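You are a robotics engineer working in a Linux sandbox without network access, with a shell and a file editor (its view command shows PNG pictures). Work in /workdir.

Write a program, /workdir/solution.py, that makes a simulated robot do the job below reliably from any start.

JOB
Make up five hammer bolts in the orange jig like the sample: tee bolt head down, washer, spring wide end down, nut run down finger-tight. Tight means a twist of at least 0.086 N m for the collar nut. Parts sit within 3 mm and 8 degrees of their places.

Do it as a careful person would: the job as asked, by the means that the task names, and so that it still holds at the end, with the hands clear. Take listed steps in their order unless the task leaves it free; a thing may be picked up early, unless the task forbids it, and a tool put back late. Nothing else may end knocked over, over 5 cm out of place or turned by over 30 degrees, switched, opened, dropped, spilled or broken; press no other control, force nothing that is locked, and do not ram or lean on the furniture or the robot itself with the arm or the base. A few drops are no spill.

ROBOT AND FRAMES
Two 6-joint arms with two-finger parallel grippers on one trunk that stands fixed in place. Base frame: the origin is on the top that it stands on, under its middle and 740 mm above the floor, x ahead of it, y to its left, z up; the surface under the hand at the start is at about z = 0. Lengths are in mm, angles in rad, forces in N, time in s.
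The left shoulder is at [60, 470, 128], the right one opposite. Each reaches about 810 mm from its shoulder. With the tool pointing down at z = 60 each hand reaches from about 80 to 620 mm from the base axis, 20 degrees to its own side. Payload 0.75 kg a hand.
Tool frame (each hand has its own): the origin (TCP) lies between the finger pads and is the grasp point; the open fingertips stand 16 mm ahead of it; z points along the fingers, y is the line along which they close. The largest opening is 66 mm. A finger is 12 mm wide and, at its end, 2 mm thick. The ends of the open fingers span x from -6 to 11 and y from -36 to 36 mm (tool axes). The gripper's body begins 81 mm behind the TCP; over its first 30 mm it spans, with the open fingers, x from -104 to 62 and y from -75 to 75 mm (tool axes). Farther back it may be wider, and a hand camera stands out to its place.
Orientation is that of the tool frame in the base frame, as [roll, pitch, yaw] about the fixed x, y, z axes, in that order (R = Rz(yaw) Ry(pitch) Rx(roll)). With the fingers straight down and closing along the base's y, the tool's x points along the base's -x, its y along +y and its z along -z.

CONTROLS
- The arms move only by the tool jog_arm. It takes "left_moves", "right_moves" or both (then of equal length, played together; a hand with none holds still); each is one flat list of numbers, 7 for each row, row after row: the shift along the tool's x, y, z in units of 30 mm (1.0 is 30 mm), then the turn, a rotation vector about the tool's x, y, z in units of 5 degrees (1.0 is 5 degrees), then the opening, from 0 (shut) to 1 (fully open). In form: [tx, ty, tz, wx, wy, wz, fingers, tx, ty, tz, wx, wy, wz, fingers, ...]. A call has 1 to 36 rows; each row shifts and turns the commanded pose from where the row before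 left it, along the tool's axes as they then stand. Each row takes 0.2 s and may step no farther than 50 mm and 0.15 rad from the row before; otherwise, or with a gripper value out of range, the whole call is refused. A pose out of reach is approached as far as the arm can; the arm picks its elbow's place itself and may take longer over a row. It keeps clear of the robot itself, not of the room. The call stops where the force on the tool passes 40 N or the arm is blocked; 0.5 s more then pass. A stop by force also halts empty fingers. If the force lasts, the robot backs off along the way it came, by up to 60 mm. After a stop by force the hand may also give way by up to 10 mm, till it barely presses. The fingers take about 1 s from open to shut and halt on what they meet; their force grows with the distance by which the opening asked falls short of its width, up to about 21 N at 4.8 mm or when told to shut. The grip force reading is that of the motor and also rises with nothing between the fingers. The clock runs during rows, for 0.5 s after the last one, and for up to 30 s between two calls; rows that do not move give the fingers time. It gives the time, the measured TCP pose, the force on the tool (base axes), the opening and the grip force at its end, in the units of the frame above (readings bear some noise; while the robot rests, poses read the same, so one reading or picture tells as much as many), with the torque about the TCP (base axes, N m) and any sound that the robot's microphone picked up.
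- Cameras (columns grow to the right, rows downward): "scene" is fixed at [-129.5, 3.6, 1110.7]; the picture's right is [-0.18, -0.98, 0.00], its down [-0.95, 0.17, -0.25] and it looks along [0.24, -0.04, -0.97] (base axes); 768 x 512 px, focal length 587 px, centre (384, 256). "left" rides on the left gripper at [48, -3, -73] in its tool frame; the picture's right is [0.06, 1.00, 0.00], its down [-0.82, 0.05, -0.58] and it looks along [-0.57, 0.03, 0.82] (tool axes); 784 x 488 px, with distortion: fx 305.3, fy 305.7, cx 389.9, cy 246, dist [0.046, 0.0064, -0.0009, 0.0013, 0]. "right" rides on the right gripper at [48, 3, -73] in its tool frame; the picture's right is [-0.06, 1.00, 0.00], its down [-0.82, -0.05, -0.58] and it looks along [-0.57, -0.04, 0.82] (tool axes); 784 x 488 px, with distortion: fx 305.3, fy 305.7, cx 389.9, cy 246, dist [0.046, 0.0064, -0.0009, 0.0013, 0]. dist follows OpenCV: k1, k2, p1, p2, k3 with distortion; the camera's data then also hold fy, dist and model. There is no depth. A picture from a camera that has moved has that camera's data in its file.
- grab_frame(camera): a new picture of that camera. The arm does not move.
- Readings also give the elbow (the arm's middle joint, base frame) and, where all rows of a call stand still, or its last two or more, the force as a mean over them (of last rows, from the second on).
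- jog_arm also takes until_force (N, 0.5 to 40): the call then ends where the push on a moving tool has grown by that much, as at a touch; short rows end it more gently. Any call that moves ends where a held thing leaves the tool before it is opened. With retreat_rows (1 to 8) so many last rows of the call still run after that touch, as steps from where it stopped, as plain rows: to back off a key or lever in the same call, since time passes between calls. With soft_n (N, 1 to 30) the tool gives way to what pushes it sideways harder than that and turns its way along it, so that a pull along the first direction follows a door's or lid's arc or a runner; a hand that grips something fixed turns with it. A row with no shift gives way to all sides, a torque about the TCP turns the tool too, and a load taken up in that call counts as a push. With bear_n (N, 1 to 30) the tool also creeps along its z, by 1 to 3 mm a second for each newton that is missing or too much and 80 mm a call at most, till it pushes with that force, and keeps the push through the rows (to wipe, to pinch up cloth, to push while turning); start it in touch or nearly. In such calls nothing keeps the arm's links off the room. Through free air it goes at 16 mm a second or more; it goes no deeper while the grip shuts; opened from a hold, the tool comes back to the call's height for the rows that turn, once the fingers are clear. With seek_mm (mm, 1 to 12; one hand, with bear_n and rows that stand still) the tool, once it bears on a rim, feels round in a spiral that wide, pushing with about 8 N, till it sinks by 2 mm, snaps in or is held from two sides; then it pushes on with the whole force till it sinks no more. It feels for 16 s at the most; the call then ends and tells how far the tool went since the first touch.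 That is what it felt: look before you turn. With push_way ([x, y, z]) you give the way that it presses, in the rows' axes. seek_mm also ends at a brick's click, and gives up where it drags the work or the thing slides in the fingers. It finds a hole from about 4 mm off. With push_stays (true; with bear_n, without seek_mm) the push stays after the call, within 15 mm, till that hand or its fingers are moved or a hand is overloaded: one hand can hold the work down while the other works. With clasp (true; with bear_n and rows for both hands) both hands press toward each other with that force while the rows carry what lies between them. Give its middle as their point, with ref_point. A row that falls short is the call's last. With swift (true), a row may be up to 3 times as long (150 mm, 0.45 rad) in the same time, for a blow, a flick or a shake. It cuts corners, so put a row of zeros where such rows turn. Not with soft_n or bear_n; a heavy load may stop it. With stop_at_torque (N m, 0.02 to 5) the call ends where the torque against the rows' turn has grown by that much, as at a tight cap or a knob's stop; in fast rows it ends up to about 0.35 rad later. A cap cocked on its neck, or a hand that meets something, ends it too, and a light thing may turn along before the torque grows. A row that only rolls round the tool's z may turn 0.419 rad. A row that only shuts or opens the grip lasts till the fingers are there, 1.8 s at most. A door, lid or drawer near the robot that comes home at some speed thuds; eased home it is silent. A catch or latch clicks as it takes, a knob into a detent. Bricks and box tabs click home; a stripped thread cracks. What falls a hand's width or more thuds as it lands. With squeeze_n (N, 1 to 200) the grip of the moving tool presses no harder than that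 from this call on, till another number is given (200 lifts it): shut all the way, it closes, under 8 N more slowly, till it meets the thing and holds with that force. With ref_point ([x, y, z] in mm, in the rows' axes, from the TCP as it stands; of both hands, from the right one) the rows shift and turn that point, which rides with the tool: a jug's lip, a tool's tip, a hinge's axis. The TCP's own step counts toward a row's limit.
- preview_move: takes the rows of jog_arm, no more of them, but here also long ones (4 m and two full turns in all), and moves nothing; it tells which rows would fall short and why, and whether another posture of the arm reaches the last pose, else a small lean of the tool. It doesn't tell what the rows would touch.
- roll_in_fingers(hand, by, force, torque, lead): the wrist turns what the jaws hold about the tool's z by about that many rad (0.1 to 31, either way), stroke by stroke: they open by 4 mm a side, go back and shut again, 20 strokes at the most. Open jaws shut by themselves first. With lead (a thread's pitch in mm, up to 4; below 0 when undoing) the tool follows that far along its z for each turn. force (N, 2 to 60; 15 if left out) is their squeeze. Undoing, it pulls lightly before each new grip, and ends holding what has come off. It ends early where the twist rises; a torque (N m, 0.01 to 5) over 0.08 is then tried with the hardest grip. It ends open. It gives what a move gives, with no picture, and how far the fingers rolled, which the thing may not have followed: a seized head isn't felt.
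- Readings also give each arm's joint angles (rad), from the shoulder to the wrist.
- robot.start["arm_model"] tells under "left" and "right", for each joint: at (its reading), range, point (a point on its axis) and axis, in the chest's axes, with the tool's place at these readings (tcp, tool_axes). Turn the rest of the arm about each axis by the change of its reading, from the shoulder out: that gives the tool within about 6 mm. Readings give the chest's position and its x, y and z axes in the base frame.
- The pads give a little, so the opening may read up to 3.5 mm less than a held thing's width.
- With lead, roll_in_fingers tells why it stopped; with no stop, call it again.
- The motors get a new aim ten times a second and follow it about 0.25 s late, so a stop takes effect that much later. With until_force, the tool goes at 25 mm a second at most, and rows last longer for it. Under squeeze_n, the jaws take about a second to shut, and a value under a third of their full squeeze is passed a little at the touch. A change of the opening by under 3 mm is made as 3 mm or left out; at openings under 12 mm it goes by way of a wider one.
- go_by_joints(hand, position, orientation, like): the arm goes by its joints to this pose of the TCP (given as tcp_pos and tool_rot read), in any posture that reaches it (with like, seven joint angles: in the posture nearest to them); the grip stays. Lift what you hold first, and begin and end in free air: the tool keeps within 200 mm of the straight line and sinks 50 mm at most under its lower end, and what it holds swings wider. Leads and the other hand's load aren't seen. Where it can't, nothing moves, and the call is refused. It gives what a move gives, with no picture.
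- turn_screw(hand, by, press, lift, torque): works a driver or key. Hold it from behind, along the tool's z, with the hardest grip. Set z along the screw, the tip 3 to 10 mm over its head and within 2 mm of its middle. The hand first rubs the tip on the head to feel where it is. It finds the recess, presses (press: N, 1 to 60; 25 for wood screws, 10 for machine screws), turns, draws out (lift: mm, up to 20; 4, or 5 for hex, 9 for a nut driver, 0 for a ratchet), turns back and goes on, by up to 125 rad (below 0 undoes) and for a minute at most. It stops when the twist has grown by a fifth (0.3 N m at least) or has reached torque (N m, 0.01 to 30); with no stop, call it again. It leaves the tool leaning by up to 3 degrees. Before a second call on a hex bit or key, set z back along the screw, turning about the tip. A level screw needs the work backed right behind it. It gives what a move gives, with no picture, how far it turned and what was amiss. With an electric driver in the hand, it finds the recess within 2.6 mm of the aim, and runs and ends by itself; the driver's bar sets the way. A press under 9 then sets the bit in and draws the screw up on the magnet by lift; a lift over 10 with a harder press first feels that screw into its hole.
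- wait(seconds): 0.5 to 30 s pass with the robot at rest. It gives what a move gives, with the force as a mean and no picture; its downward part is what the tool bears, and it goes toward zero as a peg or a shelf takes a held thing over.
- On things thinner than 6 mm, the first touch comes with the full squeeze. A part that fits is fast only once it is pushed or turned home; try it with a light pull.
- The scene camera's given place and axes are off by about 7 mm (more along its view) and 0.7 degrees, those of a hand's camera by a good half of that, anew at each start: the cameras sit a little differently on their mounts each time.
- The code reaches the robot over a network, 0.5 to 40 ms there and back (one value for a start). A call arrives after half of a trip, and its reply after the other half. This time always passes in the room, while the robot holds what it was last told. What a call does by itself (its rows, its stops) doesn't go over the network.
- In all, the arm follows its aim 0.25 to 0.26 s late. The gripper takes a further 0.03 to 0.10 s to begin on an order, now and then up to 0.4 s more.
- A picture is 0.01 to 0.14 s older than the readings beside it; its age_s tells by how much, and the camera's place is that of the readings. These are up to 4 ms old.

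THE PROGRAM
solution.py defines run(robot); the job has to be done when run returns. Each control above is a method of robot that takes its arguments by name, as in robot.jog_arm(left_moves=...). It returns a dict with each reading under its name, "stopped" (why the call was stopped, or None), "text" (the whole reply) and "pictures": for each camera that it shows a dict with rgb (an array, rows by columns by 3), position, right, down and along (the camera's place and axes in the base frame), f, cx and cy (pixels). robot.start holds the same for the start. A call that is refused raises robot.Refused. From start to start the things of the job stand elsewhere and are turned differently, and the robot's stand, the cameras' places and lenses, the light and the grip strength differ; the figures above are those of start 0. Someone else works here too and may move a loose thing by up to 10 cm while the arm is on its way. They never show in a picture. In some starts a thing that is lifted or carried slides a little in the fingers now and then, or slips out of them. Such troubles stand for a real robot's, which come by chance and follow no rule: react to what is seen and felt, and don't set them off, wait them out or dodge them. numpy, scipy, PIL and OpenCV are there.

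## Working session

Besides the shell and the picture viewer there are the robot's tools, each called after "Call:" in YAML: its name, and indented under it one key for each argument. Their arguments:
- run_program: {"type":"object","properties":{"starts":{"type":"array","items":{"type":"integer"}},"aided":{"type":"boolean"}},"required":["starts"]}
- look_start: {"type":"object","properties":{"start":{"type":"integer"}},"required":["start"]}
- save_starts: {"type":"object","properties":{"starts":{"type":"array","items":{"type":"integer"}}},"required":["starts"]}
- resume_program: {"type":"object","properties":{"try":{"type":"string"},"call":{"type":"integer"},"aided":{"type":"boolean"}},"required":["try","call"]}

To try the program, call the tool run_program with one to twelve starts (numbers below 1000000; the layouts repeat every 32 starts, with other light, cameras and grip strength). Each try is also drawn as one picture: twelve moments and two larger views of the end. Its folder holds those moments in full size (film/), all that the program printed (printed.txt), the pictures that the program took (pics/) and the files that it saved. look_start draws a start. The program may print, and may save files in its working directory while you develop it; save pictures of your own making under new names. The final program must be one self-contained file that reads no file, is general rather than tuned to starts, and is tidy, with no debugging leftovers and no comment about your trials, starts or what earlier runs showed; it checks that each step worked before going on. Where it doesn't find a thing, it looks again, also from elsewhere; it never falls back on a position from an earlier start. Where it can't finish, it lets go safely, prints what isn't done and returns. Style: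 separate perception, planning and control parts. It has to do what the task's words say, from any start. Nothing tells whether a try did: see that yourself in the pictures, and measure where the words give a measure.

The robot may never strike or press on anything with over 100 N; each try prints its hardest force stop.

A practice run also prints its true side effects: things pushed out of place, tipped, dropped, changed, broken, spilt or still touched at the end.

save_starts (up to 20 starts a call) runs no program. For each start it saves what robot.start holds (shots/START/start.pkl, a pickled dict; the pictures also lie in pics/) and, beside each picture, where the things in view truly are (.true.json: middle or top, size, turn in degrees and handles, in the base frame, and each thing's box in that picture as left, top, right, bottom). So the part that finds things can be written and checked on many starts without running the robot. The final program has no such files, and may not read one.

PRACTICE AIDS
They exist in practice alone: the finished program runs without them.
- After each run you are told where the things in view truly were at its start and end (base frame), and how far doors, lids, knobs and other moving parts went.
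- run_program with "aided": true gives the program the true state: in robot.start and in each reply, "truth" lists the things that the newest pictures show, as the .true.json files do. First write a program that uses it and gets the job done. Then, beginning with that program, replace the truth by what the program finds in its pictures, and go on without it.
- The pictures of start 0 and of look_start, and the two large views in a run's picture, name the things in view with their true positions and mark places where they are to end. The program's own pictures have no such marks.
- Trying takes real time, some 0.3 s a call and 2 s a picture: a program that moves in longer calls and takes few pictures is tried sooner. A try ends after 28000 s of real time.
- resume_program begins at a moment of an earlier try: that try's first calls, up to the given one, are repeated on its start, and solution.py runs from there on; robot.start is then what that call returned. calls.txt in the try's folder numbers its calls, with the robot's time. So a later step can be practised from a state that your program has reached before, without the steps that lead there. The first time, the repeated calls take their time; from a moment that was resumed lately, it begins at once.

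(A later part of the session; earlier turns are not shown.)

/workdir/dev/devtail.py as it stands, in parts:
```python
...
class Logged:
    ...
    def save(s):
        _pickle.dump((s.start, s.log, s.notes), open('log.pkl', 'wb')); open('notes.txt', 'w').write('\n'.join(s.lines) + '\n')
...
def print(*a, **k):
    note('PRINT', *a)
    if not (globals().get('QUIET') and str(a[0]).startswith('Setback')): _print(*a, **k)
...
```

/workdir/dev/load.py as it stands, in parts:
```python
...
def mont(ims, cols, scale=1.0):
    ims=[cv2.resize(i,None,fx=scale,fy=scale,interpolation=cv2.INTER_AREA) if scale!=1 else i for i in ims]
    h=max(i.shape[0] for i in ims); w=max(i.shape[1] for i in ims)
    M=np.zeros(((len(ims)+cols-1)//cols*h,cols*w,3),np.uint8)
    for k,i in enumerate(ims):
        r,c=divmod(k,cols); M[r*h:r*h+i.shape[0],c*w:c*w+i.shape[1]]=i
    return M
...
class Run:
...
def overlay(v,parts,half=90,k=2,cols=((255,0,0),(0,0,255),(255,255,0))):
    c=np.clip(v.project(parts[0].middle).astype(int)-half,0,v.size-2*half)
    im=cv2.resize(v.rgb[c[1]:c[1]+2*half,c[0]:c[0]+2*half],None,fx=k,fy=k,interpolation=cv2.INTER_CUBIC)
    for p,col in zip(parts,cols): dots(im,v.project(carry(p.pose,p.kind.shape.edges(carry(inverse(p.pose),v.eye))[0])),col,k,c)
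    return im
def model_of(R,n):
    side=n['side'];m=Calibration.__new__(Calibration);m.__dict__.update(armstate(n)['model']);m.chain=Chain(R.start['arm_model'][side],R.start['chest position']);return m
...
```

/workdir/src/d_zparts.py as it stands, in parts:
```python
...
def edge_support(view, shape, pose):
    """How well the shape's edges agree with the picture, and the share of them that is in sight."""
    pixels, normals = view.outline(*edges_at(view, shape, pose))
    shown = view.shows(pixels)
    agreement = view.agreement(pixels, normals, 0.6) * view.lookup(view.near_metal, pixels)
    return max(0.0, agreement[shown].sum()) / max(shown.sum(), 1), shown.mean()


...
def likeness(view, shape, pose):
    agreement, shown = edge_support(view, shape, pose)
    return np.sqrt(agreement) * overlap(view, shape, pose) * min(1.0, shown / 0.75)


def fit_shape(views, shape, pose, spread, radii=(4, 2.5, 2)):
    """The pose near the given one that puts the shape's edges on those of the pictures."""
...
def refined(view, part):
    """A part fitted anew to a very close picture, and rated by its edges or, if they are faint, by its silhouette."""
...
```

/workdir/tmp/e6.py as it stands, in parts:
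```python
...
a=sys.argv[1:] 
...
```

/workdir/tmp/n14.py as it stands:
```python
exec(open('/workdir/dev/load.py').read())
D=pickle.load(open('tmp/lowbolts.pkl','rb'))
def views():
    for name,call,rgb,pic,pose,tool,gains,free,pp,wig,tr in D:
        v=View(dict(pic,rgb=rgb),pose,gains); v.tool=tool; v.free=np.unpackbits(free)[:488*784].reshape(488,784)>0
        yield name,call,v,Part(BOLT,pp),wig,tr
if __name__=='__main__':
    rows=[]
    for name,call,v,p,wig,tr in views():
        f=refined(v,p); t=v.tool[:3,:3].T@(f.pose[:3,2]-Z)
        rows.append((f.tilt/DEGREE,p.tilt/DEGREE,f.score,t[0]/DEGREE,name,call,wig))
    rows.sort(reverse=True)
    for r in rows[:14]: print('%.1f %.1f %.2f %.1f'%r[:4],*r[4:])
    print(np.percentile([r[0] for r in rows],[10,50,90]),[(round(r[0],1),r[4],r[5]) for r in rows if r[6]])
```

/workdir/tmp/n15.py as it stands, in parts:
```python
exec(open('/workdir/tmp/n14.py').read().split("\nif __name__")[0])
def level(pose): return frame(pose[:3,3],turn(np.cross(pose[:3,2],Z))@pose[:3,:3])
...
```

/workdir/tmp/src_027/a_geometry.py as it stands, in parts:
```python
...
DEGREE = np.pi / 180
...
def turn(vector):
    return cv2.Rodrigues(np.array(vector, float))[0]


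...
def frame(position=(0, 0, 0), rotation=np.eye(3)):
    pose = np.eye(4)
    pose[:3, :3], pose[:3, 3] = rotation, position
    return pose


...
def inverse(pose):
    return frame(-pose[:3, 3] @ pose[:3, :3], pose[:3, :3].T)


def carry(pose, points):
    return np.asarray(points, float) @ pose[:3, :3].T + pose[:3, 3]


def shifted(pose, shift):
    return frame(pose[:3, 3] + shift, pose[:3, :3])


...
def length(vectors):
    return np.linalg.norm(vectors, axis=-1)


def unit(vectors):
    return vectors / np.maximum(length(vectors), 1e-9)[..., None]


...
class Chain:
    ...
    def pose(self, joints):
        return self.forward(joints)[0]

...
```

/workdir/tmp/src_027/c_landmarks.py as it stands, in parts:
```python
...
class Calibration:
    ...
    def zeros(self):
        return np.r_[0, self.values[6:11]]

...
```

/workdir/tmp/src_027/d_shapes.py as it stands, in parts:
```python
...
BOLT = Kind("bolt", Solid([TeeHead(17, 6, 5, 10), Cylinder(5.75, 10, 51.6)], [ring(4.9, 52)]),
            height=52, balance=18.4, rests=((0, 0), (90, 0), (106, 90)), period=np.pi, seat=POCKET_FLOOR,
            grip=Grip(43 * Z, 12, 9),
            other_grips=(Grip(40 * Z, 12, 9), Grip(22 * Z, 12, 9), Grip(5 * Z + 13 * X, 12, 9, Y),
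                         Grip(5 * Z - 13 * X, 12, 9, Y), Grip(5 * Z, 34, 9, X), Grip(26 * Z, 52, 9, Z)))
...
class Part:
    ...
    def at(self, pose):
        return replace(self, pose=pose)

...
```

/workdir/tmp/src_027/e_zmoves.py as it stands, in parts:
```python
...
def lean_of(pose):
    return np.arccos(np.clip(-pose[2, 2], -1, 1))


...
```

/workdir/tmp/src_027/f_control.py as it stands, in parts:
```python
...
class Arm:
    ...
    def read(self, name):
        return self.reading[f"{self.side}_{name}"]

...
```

View /workdir/tmp/a.png

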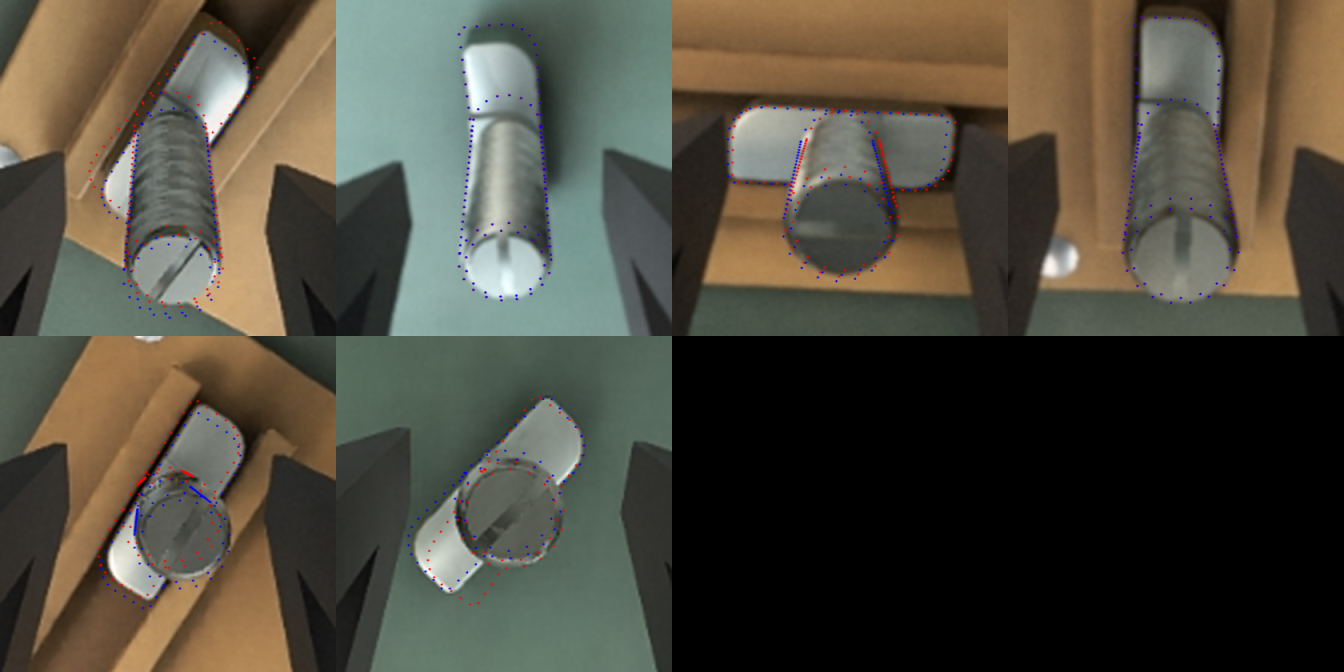

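```bash
cd /workdir; cat > tmp/n16.py <<'E'
exec(open('/workdir/tmp/n14.py').read().split("\nif __name__")[0])
def level(pose): return frame(pose[:3,3],turn(np.cross(pose[:3,2],Z))@pose[:3,:3])
out={}
for name,call,v,p,wig,tr in views():
    way=unit((p.middle-v.eye)*[1,1,0]); f=refined(v,p); best=[]
    for d,t in itertools.product((-3,0,3),(-0.06,0,0.06)):
        q=shifted(level(f.pose),d*way); q=frame(q[:3,3],turn(t*np.cross(Z,way))@q[:3,:3])
        q=fit_shape([v],BOLT.shape,q,(4,4,1.0,0.05,0.05,0.25),(3,2,2)); best.append((edge_support(v,BOLT.shape,q)[0],q))
    s,q=max(best,key=lambda b:b[0]); g=f.at(q)
    out.setdefault(name,[]).append('%.0f/%.0f t%.1f d%.1f%s'%(100*f.score,100*s,q[:3,2]@way/DEGREE,(carry(q,10*Z)-carry(f.pose,10*Z))@way,'*'*wig))
for k in list(out)[:12]: print(k[9:],' | '.join(out[k]))
E
python3 tmp/n16.py
```

```text
100 73/73 t0.1 d0.0 | 69/70 t-0.1 d-0.1 | 73/72 t0.1 d0.3 | 65/65 t0.5 d0.1 | 57/46 t1.9 d-1.6 | 57/57 t-0.0 d0.1
101 52/52 t0.2 d0.1 | 69/70 t0.3 d0.2 | 69/71 t0.1 d0.4 | 67/63 t0.2 d-0.7 | 56/64 t0.4 d-0.0 | 58/55 t0.1 d0.2
102 65/67 t-0.1 d-0.2 | 76/75 t0.0 d-0.0 | 68/64 t-0.2 d0.0 | 58/50 t-1.5 d0.8 | 62/63 t0.1 d0.2 | 75/75 t0.3 d0.1 | 62/58 t-0.1 d0.1
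103 63/62 t0.3 d0.9 | 75/76 t0.2 d0.1 | 61/59 t-0.0 d-0.1 | 71/70 t-0.0 d-0.1 | 57/58 t0.6 d0.0
104 65/64 t-0.2 d0.1 | 77/76 t-0.3 d0.0 | 68/69 t0.1 d0.2 | 75/73 t-0.4 d-0.1 | 62/63 t0.3 d0.4 | 57/70 t0.5 d-0.6 | 57/62 t0.2 d0.1
105 55/55 t0.3 d1.8* | 63/61 t-0.6 d-0.2 | 61/61 t-0.7 d-0.0 | 69/66 t-0.5 d0.1 | 75/62 t-3.8 d0.0 | 54/55 t-4.1 d2.6* | 53/58 t-3.1 d0.8 | 73/73 t-0.3 d0.1 | 61/64 t-0.4 d0.4 | 62/64 t1.0 d0.4 | 64/58 t-1.0 d-0.5
106 56/54 t0.5 d0.1 | 74/73 t-0.1 d-0.0 | 65/69 t-0.3 d-0.0 | 70/72 t0.1 d-0.0 | 68/64 t0.5 d-0.0
107 70/67 t-0.1 d-0.1 | 59/68 t-1.5 d0.5 | 66/66 t-0.4 d0.1 | 69/69 t0.5 d0.4* | 67/62 t-0.1 d0.1 | 60/58 t0.8 d0.4
108 71/69 t0.0 d0.0 | 66/67 t0.0 d0.1 | 69/67 t0.1 d0.4 | 70/71 t-0.4 d0.2 | 58/48 t1.9 d-1.7 | 63/63 t0.6 d0.4
109 74/73 t-0.3 d-0.2 | 65/64 t0.2 d0.2 | 68/65 t-0.4 d-0.1 | 58/55 t0.4 d0.1 | 70/70 t-0.1 d-0.0 | 63/63 t-0.1 d-0.1
110 61/58 t-0.5 d-0.1 | 76/76 t-0.2 d-0.1 | 64/62 t-0.7 d-0.2 | 75/73 t-0.8 d-0.2 | 68/67 t-0.0 d-0.1 | 61/62 t0.6 d0.4 | 61/61 t0.7 d0.5
111 57/59 t0.4 d0.3 | 71/71 t-0.2 d0.1 | 70/69 t-0.3 d0.1 | 70/71 t-0.1 d0.2 | 71/71 t-0.0 d0.2 | 76/75 t-0.2 d0.1 | 56/55 t0.4 d0.2
```

```bash
cd /workdir; grep " DIRECT bolt\| RELAY bolt\| low \| down \|Setback" runs/027_start105/notes.txt | head -42 | cut -c1-100; cat > tmp/n17.py <<'E'
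exec(open('/workdir/dev/load.py').read())
R=Run('027_start105')
for m in [n for n in R.notes if n['tag']=='low'][:11]:
    mod=model_of(R,m); print(m['call'],m['side'],m['joints'].round(2),(inverse(m['tool'])@m['pose'])[:3,3],round(lean_of(m['tool'])/DEGREE,1),R.log[m['call']-1][2]['pictures'][m['side']].get('age_s'))
E
python3 tmp/n17.py
```

```text
114 DIRECT bolt left [-93.7 245.9 32.2] 3 0.00
121 low 0.55 [-0.2 1.0 0.4] [0.1 0.2 -0.1]
133 down [1.0 -2.4 10.6]
141 down [0.8 -1.3 10.0]
149 down [1.2 -1.9 9.9]
150 PRINT Setback: the bolt does not go down.
163 DIRECT bolt left [-219.9 97.4 25.7] 3 0.00
171 low 0.63 [0.0 -0.0 -0.0] [0.0 -0.3 0.0]
183 down [0.5 -0.2 0.3]
188 DIRECT bolt left [-90.4 307.6 26.7] 2 0.00
195 low 0.61 [0.3 -0.2 -0.5] [0.2 0.1 -0.4]
210 down [-0.4 -0.3 -0.7]
214 DIRECT bolt left [-121.2 427.2 25.9] 1 16.00
224 low 0.69 [0.0 -0.2 -0.1] [-0.3 0.4 -0.6]
238 down [0.1 -1.9 3.5]
241 RELAY bolt left [-33.7 335.9 32.7] [-180.0 23.0 50.5] 0.00 0.09 12 to 0.09
250 low 0.75 [0.0 0.1 0.1] [-0.4 -0.3 -0.1]
261 DIRECT bolt right [-180.2 25.7 25.8] 0 0.00
274 low 0.54 [-0.6 -0.0 -0.1] [0.0 -0.1 0.9]
285 down [0.8 2.6 11.6]
295 down [0.8 2.5 11.0]
306 down [0.9 3.0 11.3]
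307 PRINT Setback: the bolt does not go down.
320 DIRECT bolt right [-219.8 -47.5 25.7] 0 8.00
330 low 0.53 [-0.3 0.1 -0.6] [-0.1 -0.3 0.4]
342 down [1.3 0.5 3.9]
345 RELAY bolt left [-33.0 276.0 31.9] [-180.2 23.1 50.7] 0.00 0.44 12 to 0.68
355 low 0.73 [0.5 -0.4 -0.6] [-0.1 0.1 0.0]
366 RELAY bolt left [-180.4 26.2 25.8] [-119.1 23.1 50.6] 0.00 0.71 12 to 0.62
375 low 0.61 [0.1 -0.3 -1.0] [0.1 0.6 -0.2]
387 DIRECT bolt left [-121.2 24.4 25.8] 4 16.00
397 low 0.62 [-0.9 -1.2 -1.7] [-0.2 0.1 -0.4]
401 PRINT Setback: a bolt slipped out of the fingers.
416 DIRECT bolt left [-121.2 25.3 24.6] 4 8.00
422 low 0.72 [-0.5 -0.4 -0.4] [0.2 -0.3 -0.5]
432 down [0.2 -0.0 -1.4]
442 low 0.86 [0.4 0.1 0.0] [0.4 -0.1 -0.7]
453 down [-0.4 1.0 -1.1]
465 low 0.75 [0.5 -0.2 0.0] [0.3 0.4 -0.3]
474 down [-0.2 -0.1 0.3]
484 low 0.75 [0.8 -0.1 0.0] [-0.4 0.1 -0.5]
497 down [0.4 0.2 1.0]
121 left [ 1.01 -0.04  2.23 -0.    0.95 -0.08] [ 47.56  -2.52 -75.96] 0.1 0.034
171 left [ 1.5   0.27  1.83 -0.    1.04 -0.38] [ 47.53  -2.58 -75.96] 0.0 0.034
195 left [ 0.86 -0.19  2.4   0.    0.93  0.81] [ 47.51  -2.59 -75.95] 0.1 0.043
224 left [ 0.33 -0.3   2.56  0.09  1.15  0.24] [ 47.42  -2.59 -75.96] 16.0 0.024
250 left [ 0.62 -0.11  2.31 -0.    0.94  0.07] [ 47.42  -2.6  -75.95] 0.0 0.054
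274 right [1.41 0.52 1.41 0.01 1.24 0.95] [ 50.91   5.09 -79.69] 0.1 0.029
330 right [ 1.51  0.22  1.89 -0.08  0.93  0.62] [ 50.95   5.04 -79.65] 8.0 0.03
355 left [ 0.79  0.01  2.17 -0.    0.96 -0.27] [ 47.42  -2.6  -75.95] 0.0 0.053
375 left [ 1.42  0.49  1.46 -0.    1.18 -0.16] [ 47.42  -2.6  -75.95] 0.2 0.049
397 left [ 1.2   0.47  1.53  0.3   1.06 -1.38] [ 47.42  -2.6  -75.95] 16.0 0.042
422 left [ 1.24  0.52  1.44  0.15  1.17 -1.54] [ 47.42  -2.6  -75.95] 7.9 0.037
```

```bash
cd /workdir; cat > tmp/n18.py <<'E'
exec(open('/workdir/tmp/n14.py').read().split("\nif __name__")[0])
def level(pose): return frame(pose[:3,3],turn(np.cross(pose[:3,2],Z))@pose[:3,:3])
ims=[]
for name,call,v,p,wig,tr in views():
    if name=='027_start105' and call in(121,250,274,330):
        way=unit((p.middle-v.eye)*[1,1,0]); f=refined(v,p); S=np.zeros((13,9))
        ds=np.arange(-2,4.1,0.5); zs=np.arange(-12,5,2.0)
        for (i,d),(j,z) in itertools.product(enumerate(ds),enumerate(zs)):
            ray=unit(f.middle-v.eye); q=shifted(level(f.pose),d*way+ray*z/ray[2]); S[i,j]=edge_support(v,BOLT.shape,fit_shape([v],BOLT.shape,q,(1,1,0.01,1e-4,1e-4,0.1),(2,)))[0]
        print(call,'best per z',zs,S.max(0).round(2),ds[S.argmax(0)])
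        i,j=np.unravel_index(S.argmax(),S.shape); q=fit_shape([v],BOLT.shape,shifted(level(f.pose),ds[i]*way+ray*zs[j]/ray[2]),(1,1,0.01,1e-4,1e-4,0.1),(2,))
        ims.append(overlay(v,[f,f.at(q)],half=62,k=4))
save(mont(ims,4,0.7))
E
python3 tmp/n18.py
```

```text
121 best per z [-12. -10.  -8.  -6.  -4.  -2.   0.   2.   4.] [0.42 0.43 0.47 0.53 0.62 0.65 0.6  0.56 0.49] [-1.   0.   2.5  1.   2.   2.   2.   2.   2. ]
250 best per z [-12. -10.  -8.  -6.  -4.  -2.   0.   2.   4.] [0.41 0.46 0.52 0.63 0.69 0.73 0.72 0.65 0.58] [-2.  -2.   0.  -0.5 -0.5 -0.5 -0.5 -0.5  0. ]
274 best per z [-12. -10.  -8.  -6.  -4.  -2.   0.   2.   4.] [0.44 0.44 0.49 0.55 0.54 0.52 0.5  0.47 0.42] [3.5 2.5 2.5 2.  2.5 1.5 2.  3.  2. ]
330 best per z [-12. -10.  -8.  -6.  -4.  -2.   0.   2.   4.] [0.35 0.39 0.46 0.5  0.52 0.46 0.45 0.41 0.39] [-2.  -2.  -1.5 -1.  -1.5 -0.5 -1.  -1.  -0.5]
```

View /workdir/tmp/a.png

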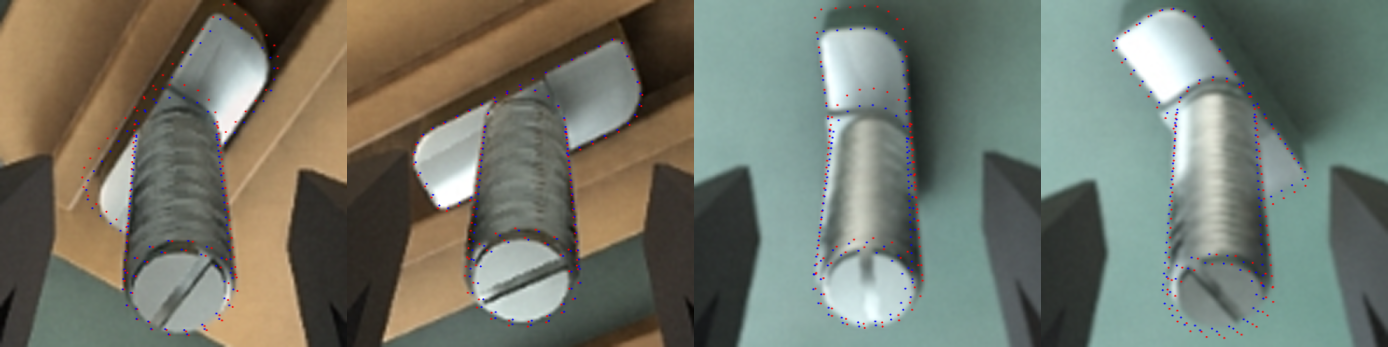

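```bash
cd /workdir; cat > tmp/n19.py <<'E'
exec(open('/workdir/tmp/n14.py').read().split("\nif __name__")[0])
def head(v,p): return carry(inverse(v.tool)@p.pose,10*Z)
ims=[]
for name,call,v,p,wig,tr in views():
    f=refined(v,p); way=unit((p.middle-v.eye)*[1,1,0])
    alts=[f]+[refined(v,p.at(shifted(p.pose,d*way))) for d in (-2.5,2.5)]
    L=[likeness(v,BOLT.shape,a.pose) for a in alts]; b=alts[np.argmax(L)]; d=(head(v,b)-head(v,f))
    if wig or length(d[:2])>0.7:
        print(name,call,wig,' | '.join('%.2f L%.2f dx%.1f'%(a.score,l,(head(v,a)-head(v,f))[0]) for a,l in zip(alts,L)))
        ims.append(overlay(v,[f,b],half=62,k=3))
save(mont(ims[:10],5,0.7))
E
python3 tmp/n19.py
```

```text
027_start105 121 True 0.55 L0.55 dx0.0 | 0.48 L0.52 dx-0.0 | 0.59 L0.62 dx-2.4
027_start105 274 True 0.54 L0.56 dx0.0 | 0.48 L0.51 dx1.5 | 0.52 L0.54 dx-3.1
027_start107 200 True 0.69 L0.73 dx0.0 | 0.50 L0.57 dx1.1 | 0.56 L0.64 dx-1.9
022_start17 227 False 0.57 L0.40 dx0.0 | 0.33 L0.33 dx1.4 | 0.51 L0.51 dx-1.3
022_start17 277 False 0.46 L0.48 dx0.0 | 0.52 L0.57 dx1.3 | 0.43 L0.19 dx-0.2
022_start20 146 False 0.58 L0.63 dx0.0 | 0.42 L0.44 dx1.1 | 0.55 L0.64 dx-1.7
```

```bash
cd /workdir && ls && wc -l src/* && cat build.py && cat tmp/ed.py
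```

```text
build.py
dev
pics
runs
shots
solution.py
src
start0
tmp
   142 src/a_geometry.py
   205 src/b_pictures.py
   216 src/c_landmarks.py
   232 src/d_shapes.py
    93 src/d_tfixtures.py
   333 src/d_zparts.py
   193 src/e_planning.py
   231 src/e_zmoves.py
   242 src/f_control.py
   243 src/g_bench.py
   306 src/h_handling.py
   181 src/i_job.py
  2617 total
"""build.py [final | experiment.py]"""
import sys,glob,re
s=''.join(open(f).read() for f in sorted(glob.glob('/workdir/src/*.py')))
a=sys.argv[1:] 
if a==['final']:
    s=re.sub(r'(?m)^ *note\(.*\n','',s)
    s=re.sub(r'look\(("\w+"|tag)\)','look()',s)
    s=re.sub(r', tag=(None|"\w+")','',s)
    assert not re.search(r'\bnote\b|\btag\b',s)
else:
    for f in a: s+='\n\n'+open(f).read()
    s+=open('/workdir/dev/devtail.py').read()
compile(s,'solution.py','exec')
open('/workdir/solution.py','w').write(s)
def sub(f,a,b,n=1):
    f='/workdir/src/'+f if not f.startswith(('dev','tmp','build')) else '/workdir/'+f
    s=open(f).read(); assert a in s,(f,a); open(f,'w').write(s.replace(a,b,n))
def between(f,a,b,new):
    f='/workdir/src/'+f
    s=open(f).read(); i=s.index(a); j=s.index(b,i+1) if b else len(s); open(f,'w').write(s[:i]+new+s[j:])
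```

```bash
cd /workdir && cat src/i_job.py
```

```text
# =============================================================================
# The job
# =============================================================================

PATIENCE = 12
MOST_STEPS = 120


class Job(Hands):
    """Decides which part goes where next, and gets over setbacks."""

    def wanting(self, kind):
        """The pockets in which a part of this kind comes next."""
        return [index for index, stack in enumerate(self.stacks) if len(stack) == KINDS.index(kind)]

    def untightened(self):
        return [index for index, stack in enumerate(self.stacks)
                if len(stack) == len(KINDS) and index not in self.tight]

    def progress(self):
        return sum(len(stack) for stack in self.stacks) + len(self.tight)

    def candidates(self, kind):
        return sorted((part for part in self.loose if part.kind is kind and part.credible), key=merit, reverse=True)

    def planner(self, arm, part):
        return MovePlanner(Space(arm.model, self.obstacles(part)), grasps(part, self.fixtures), arm.allows)

    def direct(self, parts, planner):
        """An arm, a move and a pocket that bring one of the parts straight to its seat, or None."""
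        for part in parts:
            for arm in self.nearest_arms(part.middle) if part.upright else []:
                for index in sorted(self.wanting(part.kind), key=lambda i: length(POCKETS[i] - arm.model.shoulder)):
                    if move := planner(arm, part).plan(lambda held: onto_pocket(held, POCKETS[index])):
                        return arm, move, index
        return None

    def spots(self, part):
        return free_spots([arm.model for arm in self.arms], self.obstacles(part), part.middle)

    def relay(self, parts, planner):
        """An arm and a move that set one of the parts where it can be taken better, or None."""
        for margins, anyhow, part in itertools.product((AMPLE, BARE), (False, True), parts):
            tilt = None if anyhow else ON_ITS_SIDE if part.tilt > 135 * DEGREE else 0
            for spot in self.spots(part):
                if (anyhow or part.upright) and length((spot - part.middle)[:2]) < 30:
                    continue
                for arm in self.nearest_arms(part.middle):
                    if move := planner(arm, part).plan(lambda held: onto_table(held, spot, tilt), margins):
                        return arm, move
        return None

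    def advance(self, kind):
        """Brings one part of this kind to its seat, or nearer to it."""
        parts, planner = self.candidates(kind)[:len(self.wanting(kind))], cache(self.planner)
        if kind is NUT and self.untightened():
            index = self.untightened()[0]
            arm = self.nearest_arms(POCKETS[index])[0]
            self.return_to_nut(arm, index)
            self.run_down(arm, index)
        elif plan := self.direct(parts, planner):
            arm, move, index = plan
            note("DIRECT", kind.name, arm.side, move.part.middle, index, lean_of(move.grasp) / DEGREE)
            if self.take(arm, move):
                if kind is NUT:
                    self.start_nut(arm, move.release, index)
                    self.run_down(arm, index)
                else:
                    self.put_on(arm, move.release, index)
        elif plan := self.relay(parts, planner):
            arm, move = plan
            note("RELAY", kind.name, arm.side, move.part.middle, move.release[:3, 3], lean_of(move.grasp) / DEGREE, lean_of(move.release) / DEGREE, move.grip.width, "to", move.held.at(move.release @ move.held.pose).tilt / DEGREE)
            if self.take(arm, move):
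                self.stand_aside(arm, move.release)
        else:
            self.felt = []
            for arm in self.arms:
                arm.failed_at.clear()
            self.search(kind)

    def clear_release(self, arm):
        """The easiest pose in which to set the held part down on a free spot, or None."""
        space, held = Space(arm.model, self.obstacles()), arm.held
        options = [(cost + strain(arm.model, release), release) for spot in self.spots(held.at(arm.pose @ held.pose))
                   for tilt in (0, None) for cost, release in onto_table(held, spot, tilt)]
        options.sort(key=lambda option: option[0])
        return next((pose for _, pose in options if approachable(space, pose, arm.gap + held.slack, 5, held)), None)

    def free_hand(self, on_the_spot):
        """Lifts the hand out, and sets down what it still holds: on a free spot, or else right where it is."""
        arm = self.active
        if not arm.held and arm.opening == 0:
            arm.set_opening(min(FULL_OPENING, arm.gap + SLACK))
        self.rise(arm)
        if arm.held and not on_the_spot and (release := self.clear_release(arm)) is not None:
            self.stand_aside(arm, release)
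        elif arm.held:
            self.lay_down(arm)

    def take_stock(self):
        """Looks again at whatever a setback has put in doubt."""
        for index in sorted(self.unsure):
            self.inspect(index)
        if self.missed:
            self.missed = False
            self.stale |= self.study(self.lost_at) is None
        if self.stale:
            self.survey()

    def recover(self, setback):
        """Tells of a setback, and frees the hand; gives up if that keeps failing."""
        for attempt in range(4):
            print(f"Setback: {setback}.")
            if isinstance(setback, Lost) and setback.place is None:
                self.stale = True
            elif isinstance(setback, Lost):
                self.missed, self.lost_at = True, setback.place
            try:
                return self.free_hand(on_the_spot=attempt > 1)
            except Setback as another:
                setback = another
        raise setback

    def prepare(self):
        try:
            self.calibrate()
        except Setback as setback:
            self.recover(setback)
            self.calibrate()

    def work(self):
        """Goes on while anything is left that can be done; looks all the pockets over before it ends."""
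        fruitless, best, looked_over = dict.fromkeys(KINDS, 0), 0, False
        for _ in range(MOST_STEPS):
            try:
                self.take_stock()
                kinds = [kind for kind in KINDS if fruitless[kind] < PATIENCE
                         and (self.wanting(kind) or kind is NUT and self.untightened())]
                if kinds:
                    fruitless[kinds[0]] += 1
                    looked_over = False
                    self.advance(kinds[0])
                    if self.progress() > best:
                        best, fruitless[kinds[0]] = self.progress(), 0
                elif looked_over:
                    return
                else:
                    self.unsure, looked_over = set(range(len(POCKETS))), True
            except (Setback, ValueError) as setback:
                note(__import__("traceback").format_exc()) if isinstance(setback, ValueError) else None
                self.recover(setback)

    def withdraw(self):
        """Ends with the fingers empty and the hands clear of the work."""
        with contextlib.suppress(Setback):
            if self.active.held:
                self.lay_down(self.active)
        with contextlib.suppress(Setback):
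            self.park(self.active)

    def report(self):
        for index, stack in enumerate(self.stacks):
            if len(stack) < len(KINDS):
                print(f"Not done: pocket {index + 1} lacks its {', '.join(kind.name for kind in KINDS[len(stack):])}.")
            elif index not in self.tight:
                print(f"Not done: the nut in pocket {index + 1} is not tight.")
        if len(self.tight) == len(POCKETS):
            print("All five hammer bolts are made up.")


def run(robot):
    job = Job(robot)
    try:
        job.prepare()
        job.work()
    except Setback as setback:
        print(f"Giving up: {setback}.")
    job.withdraw()
    job.report()
```

```bash
cd /workdir && cat src/h_handling.py
```

```text
# =============================================================================
# Control: handling the parts
# =============================================================================

GENTLY = {"until_force": 30}
OFF_CENTRE = 1.1
# To centre a part in the stack: the height of the fingertips, and the opening that just fits it there.
GAUGES = {WASHER: (WASHER.seat + 1.8, 35.7), SPRING: (SPRING.seat + 4, 29.4)}
LEAD = 1.75
STROKE = 5 * np.pi / 3
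WRIST_RANGE = 2.9
NUT_PERCH = BOLT_TIP - 3.8
NUT_GRIP = FINGERTIP + 4.8
NUT_OPENING = 31.0
FINGER_TIGHT = 0.2


class Hands(Bench):
    """Takes parts up, sets them down and runs nuts down, and checks each of these steps."""

    def sight_loose(self, view, part):
        """Brings a loose part up to date by a close picture, or strikes it off."""
        self.loose.remove(part)
        found = None if part.tumbled else identify(view, view.project(part.middle), self.fixtures)[0]
        note("ident", found.kind.name, found.score, found.middle - part.middle, found.tilt / DEGREE) if found and not found.credible else None
        if not (found and found.credible):
            found = refined(view, part)
            note("refined", found.score)
            if found.score < (DISCERNIBLE if part.tumbled else SURE):
                raise Lost(f"a {part.kind.name} is not where it was seen", part.middle)
        note("loose", found.kind.name, found.score, found.middle - part.middle, found.floor, found.tilt / DEGREE)
        self.loose = [other for other in self.loose if length(other.middle - found.middle) > 12] + [found]
        return found

    def sight_neighbours(self, view, part):
        """Adds the parts that have newly turned up beside this one. Returns whether there are any."""
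        found = find_parts([view], self.fixtures, known=self.loose,
                           allowed=lambda place: length(place - part.middle) < 85 and self.may_hold_parts(place))
        found = [other for other in found if other.credible]
        note("neighbours", *[(p.kind.name, p.middle.round(), round(p.score, 2)) for p in found]) if found else None
        self.loose += found
        return bool(found)

    def sight_held(self, arm, view):
        found = find_held(view, arm.held)
        note("held", found.score, difference(found.pose, arm.held.pose) * [1, 1, 1, 57, 57, 57])
        if found.score < 0.3:
            raise Setback(f"the {found.kind.name} is not seen as it was gripped")
        arm.held = found

    def close_on(self, arm, part, grip):
        """Shuts the fingers on a part that lies between them."""
        if not -4.5 < arm.set_opening(0) - grip.width < 2.5 + grip.collar[1]:
            raise Lost(f"the fingers did not close on the {part.kind.name}", part.middle)
        held = part.at(inverse(arm.pose) @ part.pose)
        arm.held, arm.grip_gap = held.at(shifted(held.pose, -held.middle[1] * Y)), arm.gap

    def let_go(self, arm):
        """Opens the fingers. Returns the part where it was let go."""
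        part, arm.held = replace(arm.held, pose=arm.pose @ arm.held.pose, tumbled=False), None
        arm.set_opening(min(FULL_OPENING, arm.gap + part.slack))
        return part

    def rise(self, arm):
        """Lifts the hand to where it can move off; straight up as far as the arm reaches."""
        top = above(arm.pose, arm.held)
        lift = top[2, 3] - arm.pose[2, 3]
        if joints_at(arm.model, top, WRIST_REACH) is None:
            top = self.space(arm).raised(arm.pose, top[2, 3])
        stop = arm.jog([shifted(arm.command, (lift + 10) * Z)]) if top is None else arm.go(top)
        if stop and stop != OUT_OF_REACH:
            raise Setback(f"the {arm.side} hand does not come up")

    def reach_down(self, arm, move):
        """Brings the open fingers round a part; what stops them is kept in mind as an obstacle."""
        arm.opening = move.opening
        stop = arm.go(shifted(move.poise, 3 * Z), **GENTLY)
        if not stop and arm.pose[2, 3] < move.poise[2, 3] + 10:
            if arm.settle(move.poise, upright=0.8) or arm.distance(move.poise) < 3.5:
                return
        tips = carry(arm.pose, [[PAD_MIDDLE, side * (arm.gap / 2 + 2), FINGERTIP] for side in (-1, 1)])
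        self.felt += [post(tip, 3, tip[2]) for tip in tips if tip[2] < RACK_TOP + 5]
        raise Lost(f"the hand does not get down to a {move.part.kind.name}", move.part.middle)

    def take(self, arm, move):
        """Picks the part up. Returns False if things lie otherwise than planned."""
        self.use(arm)
        arm.opening = FULL_OPENING
        arm.failed_at.append(move.grasp)
        arm.travel(above(move.grasp), self.blocks(arm))
        arm.failed_at.pop()
        view = blanked(arm.look("hover"), self.stacked)
        known = self.sight_loose(view, move.part)
        move = move.adapted(known)
        if self.sight_neighbours(view, known) or move is None:
            return False
        arm.failed_at.append(move.grasp)
        self.reach_down(arm, move)
        view = arm.look("low")
        part = refined(view, known)
        note("low", part.score, part.middle - known.middle, difference(move.poise, arm.pose)[:3])
        move = move.adapted(part)
        if part.score < (FAINT if part.tumbled else DISCERNIBLE) or move is None:
            raise Lost(f"the {part.kind.name} has gone from between the fingers", known.middle)
        part.imprint = Imprint(view, part)
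        arm.settle(move.poise, across=1.5, upright=1.5)
        if move.touch:
            arm.press(move.grasp, 2.5)
        self.close_on(arm, part, move.grip)
        self.loose.remove(known)
        self.felt = []
        arm.failed_at.pop()
        self.rise(arm)
        return True

    def stand_aside(self, arm, release):
        """Sets the held part down on the table, and looks how it has come to rest."""
        spot = carry(release, arm.held.middle) * [1, 1, 0]
        arm.travel(above(release, arm.held), self.blocks(arm))
        arm.go(shifted(release, 16 * Z))
        found = find_held(arm.look("aside"), arm.held)
        note("held", found.score, difference(found.pose, arm.held.pose) * [1, 1, 1, 57, 57, 57])
        arm.held = found if found.score > FAINT else arm.held
        release = lowered(arm.held, release[:3, :3], spot)
        if not arm.go(shifted(release, 3 * Z), pace=6, **GENTLY):
            arm.press(release, 2)
        part = self.let_go(arm)
        if part.tilt > 1:
            self.missed, self.lost_at = True, part.middle
            return self.rise(arm)
        self.loose.append(part)
        self.rise(arm)
        self.sight_loose(blanked(arm.look("stood"), self.stacked), part)

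    def lay_down(self, arm):
        """Lowers the held part on to whatever is below it, and lets go."""
        self.missed, self.lost_at = True, carry(arm.pose, arm.held.middle)
        with contextlib.suppress(Setback):
            arm.go(lowered(arm.held, arm.pose[:3, :3], self.lost_at * [1, 1, 0]), pace=6, until_force=15)
        if arm.held:
            self.let_go(arm)
        self.rise(arm)

    def line_up(self, arm, release, index):
        """Brings the held part just over the mouth of a pocket, or the tip of the bolt in it.

        Returns the tool's pose that seats it."""
        self.unsure.add(index)
        kind = arm.held.kind
        height = (JIG_TOP if kind is BOLT else BOLT_TIP) + 3.5 - kind.seat
        if kind is BOLT:
            arm.go(shifted(release, (height + 10) * Z))
        self.sight_jig(arm, view := arm.look("over"))
        self.sight_held(arm, view)
        release = seated(arm.held, release[:3, :3], POCKETS[index])
        if arm.held.at(release @ arm.held.pose).tilt > 7 * DEGREE or lean_of(release) > 0.45:
            raise Setback(f"the {kind.name} has slid in the fingers")
        entry = shifted(release, height * Z)
        arm.go(entry)
        if not (arm.settle(entry, upright=1.8) or arm.settle(entry, across=1.2, upright=2.8)):
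            raise Setback(f"the {kind.name} does not come over its place")
        note("entry", difference(arm.pose, entry)[:3])
        return release

    def lower_into_seat(self, arm, release):
        """Lowers the held part to its seat, or the fingertips to just over the jig. Returns whether it got there."""
        drop = JIG_TOP + 1.5 - lowest(release, FINGERTIPS)
        release = shifted(release, max(0.0, drop) * Z)
        stop = arm.go(shifted(release, 2.5 * Z), pace=6, **GENTLY)
        if not stop and arm.pose[2, 3] - release[2, 3] > 6:
            note("wiggle", difference(arm.pose, release)[:3])
            stop = arm.wiggle()
        if not stop and arm.pose[2, 3] - release[2, 3] < 7:
            arm.settle(shifted(release, 2 * Z), across=0.8, upright=2.0, tries=3)
            stop = arm.press(release, 2.5 if drop < -2.5 else 0.0)
        note("down", difference(arm.pose, release)[:3], stop)
        return not stop and arm.pose[2, 3] - release[2, 3] < 4.5

    def put_on(self, arm, release, index):
        """Puts the held bolt into a pocket, or the held washer or spring over the bolt there."""
        kind, pocket = arm.held.kind, POCKETS[index]
        for _ in range(3):
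            arm.travel(above(release, arm.held), self.blocks(arm))
            release = self.line_up(arm, release, index)
            if self.lower_into_seat(arm, release):
                break
            self.rise(arm)
        else:
            raise Setback(f"the {kind.name} does not go down")
        part = self.let_go(arm)
        part = find_seated(arm.look("seated"), part, pocket)
        note("seated", part.score, part.pose[:3, 3] - pocket)
        if part.score < 0.3 or length((part.pose[:3, 3] - pocket)[:2]) > (3 if kind is BOLT else 5.5):
            raise Lost(f"the {kind.name} is not seen in its seat", pocket)
        self.rise(arm)
        self.stacks[index].append(part)
        self.unsure.discard(index)

    def start_nut(self, arm, release, index):
        """Sets the held nut on the bolt's tip."""
        arm.travel(above(release, arm.held), self.blocks(arm))
        for _ in range(4):
            release = self.line_up(arm, frame(rotation=upright(heading_of(arm.pose))), index)
            arm.go(shifted(release, (NUT_PERCH - 1.5 - NUT.seat) * Z), pace=3)
            self.sight_held(arm, arm.look("pressed"))
            nut = arm.held.at(arm.pose @ arm.held.pose)
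            note("pressed", nut.pose[:3, 3] - POCKETS[index], nut.tilt / DEGREE)
            if nut.pose[2, 3] < BOLT_TIP - 1.5 and length((nut.pose[:3, 3] - POCKETS[index])[:2]) < 3:
                arm.held = None
                self.stacks[index].append(nut)
                return
            arm.go(shifted(release, (BOLT_TIP + 6 - NUT.seat) * Z))
        raise Setback("the nut does not sink on to the bolt's tip")

    def return_to_nut(self, arm, index):
        """Brings the open hand round a nut that has been left loose on its bolt."""
        pocket, nut = POCKETS[index], self.stacks[index][-1]
        grasp = frame(pocket + (nut.pose[2, 3] + NUT_GRIP) * Z, upright(bearing(pocket - arm.model.shoulder)))
        self.use(arm)
        self.unsure.add(index)
        arm.opening = NUT_OPENING + 6
        arm.travel(above(grasp), self.blocks(arm))
        if arm.go(grasp, **GENTLY):
            raise Setback("the hand does not get down to a nut on its bolt")

    def sight_nut(self, arm, index, height):
        """Opens the fingers and finds the nut between them, which should be at about that height."""
        pocket = POCKETS[index]
        arm.set_opening(NUT_OPENING)
        nut = find_nut(arm.look("turned"), pocket, height)
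        off = nut.pose[:3, 3] - pocket
        note("nut", nut.score, off - NUT.seat * Z, height - NUT.seat, nut.tilt / DEGREE, wrapped(bearing(nut.pose[:3, 0]) - heading_of(arm.pose), NUT.period) / DEGREE)
        if nut.score < 0.3 or length(off[:2]) > 3:
            raise Lost("the nut is not seen on its bolt", pocket)
        self.stacks[index][-1] = nut
        return nut

    def gauge(self, arm, kind, pocket):
        """Closes the fingers round a washer or spring in the stack just so far that it slides to the middle."""
        height, width = GAUGES[kind]
        top = arm.pose
        low = frame(pocket + (height + FINGERTIP) * Z, upright(heading_of(top)))
        arm.opening = width + 12
        if not arm.go(shifted(low, 3 * Z), pace=6, **GENTLY) and arm.settle(low, tries=8):
            arm.set_opening(width)
        note("gauge", kind.name, difference(arm.pose, low)[:3], arm.gap)
        arm.opening = width + 12
        arm.go(top, pace=8)

    def centre_stack(self, arm, nut, index):
        """Looks from two sides at the washer and the spring under a loose nut, and centres them."""
        pocket = POCKETS[index]
        for _ in range(2):
            arm.roll(-np.sign(arm.wrist) * np.pi / 2)
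            view = arm.look("centre")
            for kind, allowed in itertools.product(GAUGES, (OFF_CENTRE, 2 * OFF_CENTRE)):
                note("side", kind.name, sideways(view, kind, pocket, nut)) if allowed == OFF_CENTRE else None
                if abs(sideways(view, kind, pocket, nut)) > allowed:
                    self.gauge(arm, kind, pocket)
                    view = arm.look("centre")

    def grip_nut(self, arm, nut, index):
        """Winds the open hand back, shuts it on two flats of a nut and bears on it, to follow it down."""
        back = NUT.period / 2 - WRIST_RANGE - arm.wrist
        arm.roll(back + wrapped(heading_of(arm.pose) - back - bearing(nut.pose[:3, 0]), NUT.period))
        grasp = frame(POCKETS[index] + (nut.pose[2, 3] + NUT_GRIP) * Z, upright(heading_of(arm.pose)))
        if not (arm.settle(grasp, upright=0.9) or arm.settle(grasp, across=1.2, upright=1.6)):
            raise Setback("the hand does not come round the nut")
        if not -3 < arm.set_opening(0) - NUT.grip.width < 3:
            raise Setback("the fingers did not close on the nut's flats")
        arm.press(arm.pose, 2.0)

    def turn_nut(self, arm, pace):
        """One stroke. Returns how far the hand turned, and whether the nut is tight."""
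        begin, gap = arm.wrist, arm.gap
        stop = arm.roll(min(STROKE, WRIST_RANGE - 0.2 - begin), pace, stop_at_torque=0.08)
        note("stroke", arm.wrist - begin, arm.twist, arm.gap - gap, arm.pose[2, 3], stop and "stop")
        for _ in range(10 if stop or arm.twist > 0.12 else 0):
            if arm.twist > FINGER_TIGHT and arm.rest().twist > FINGER_TIGHT or arm.gap > gap + 0.7:
                return arm.wrist - begin, True
            if arm.wrist < WRIST_RANGE:
                arm.roll(0.03 if arm.twist > 0.1 else 0.05)
            note("step", arm.wrist - begin, arm.twist, arm.gap - gap)
        return arm.wrist - begin, False

    def run_down(self, arm, index):
        """Turns the nut that is between the fingers down, stroke by stroke, until it is finger-tight."""
        nut = self.sight_nut(arm, index, min(self.stacks[index][-1].pose[2, 3], NUT_PERCH))
        height, tight = nut.pose[2, 3], False
        for _ in range(14):
            if height < NUT.seat + 1.5:
                self.centre_stack(arm, nut, index)
            self.grip_nut(arm, nut.at(shifted(nut.pose, (height - nut.pose[2, 3]) * Z)), index)
            turned, tight = self.turn_nut(arm, 0.4 if height > NUT.seat + 3.5 else 0.18)
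            height = max(NUT.seat, height - turned / (2 * np.pi) * LEAD)
            nut = self.sight_nut(arm, index, height)
            height = (height + nut.pose[2, 3]) / 2
            if tight:
                break
        if not tight or abs(nut.pose[2, 3] - NUT.seat) > 2:
            raise Setback("the nut does not run down to the spring")
        self.rise(arm)
        self.tight.add(index)
        self.unsure.discard(index)
```

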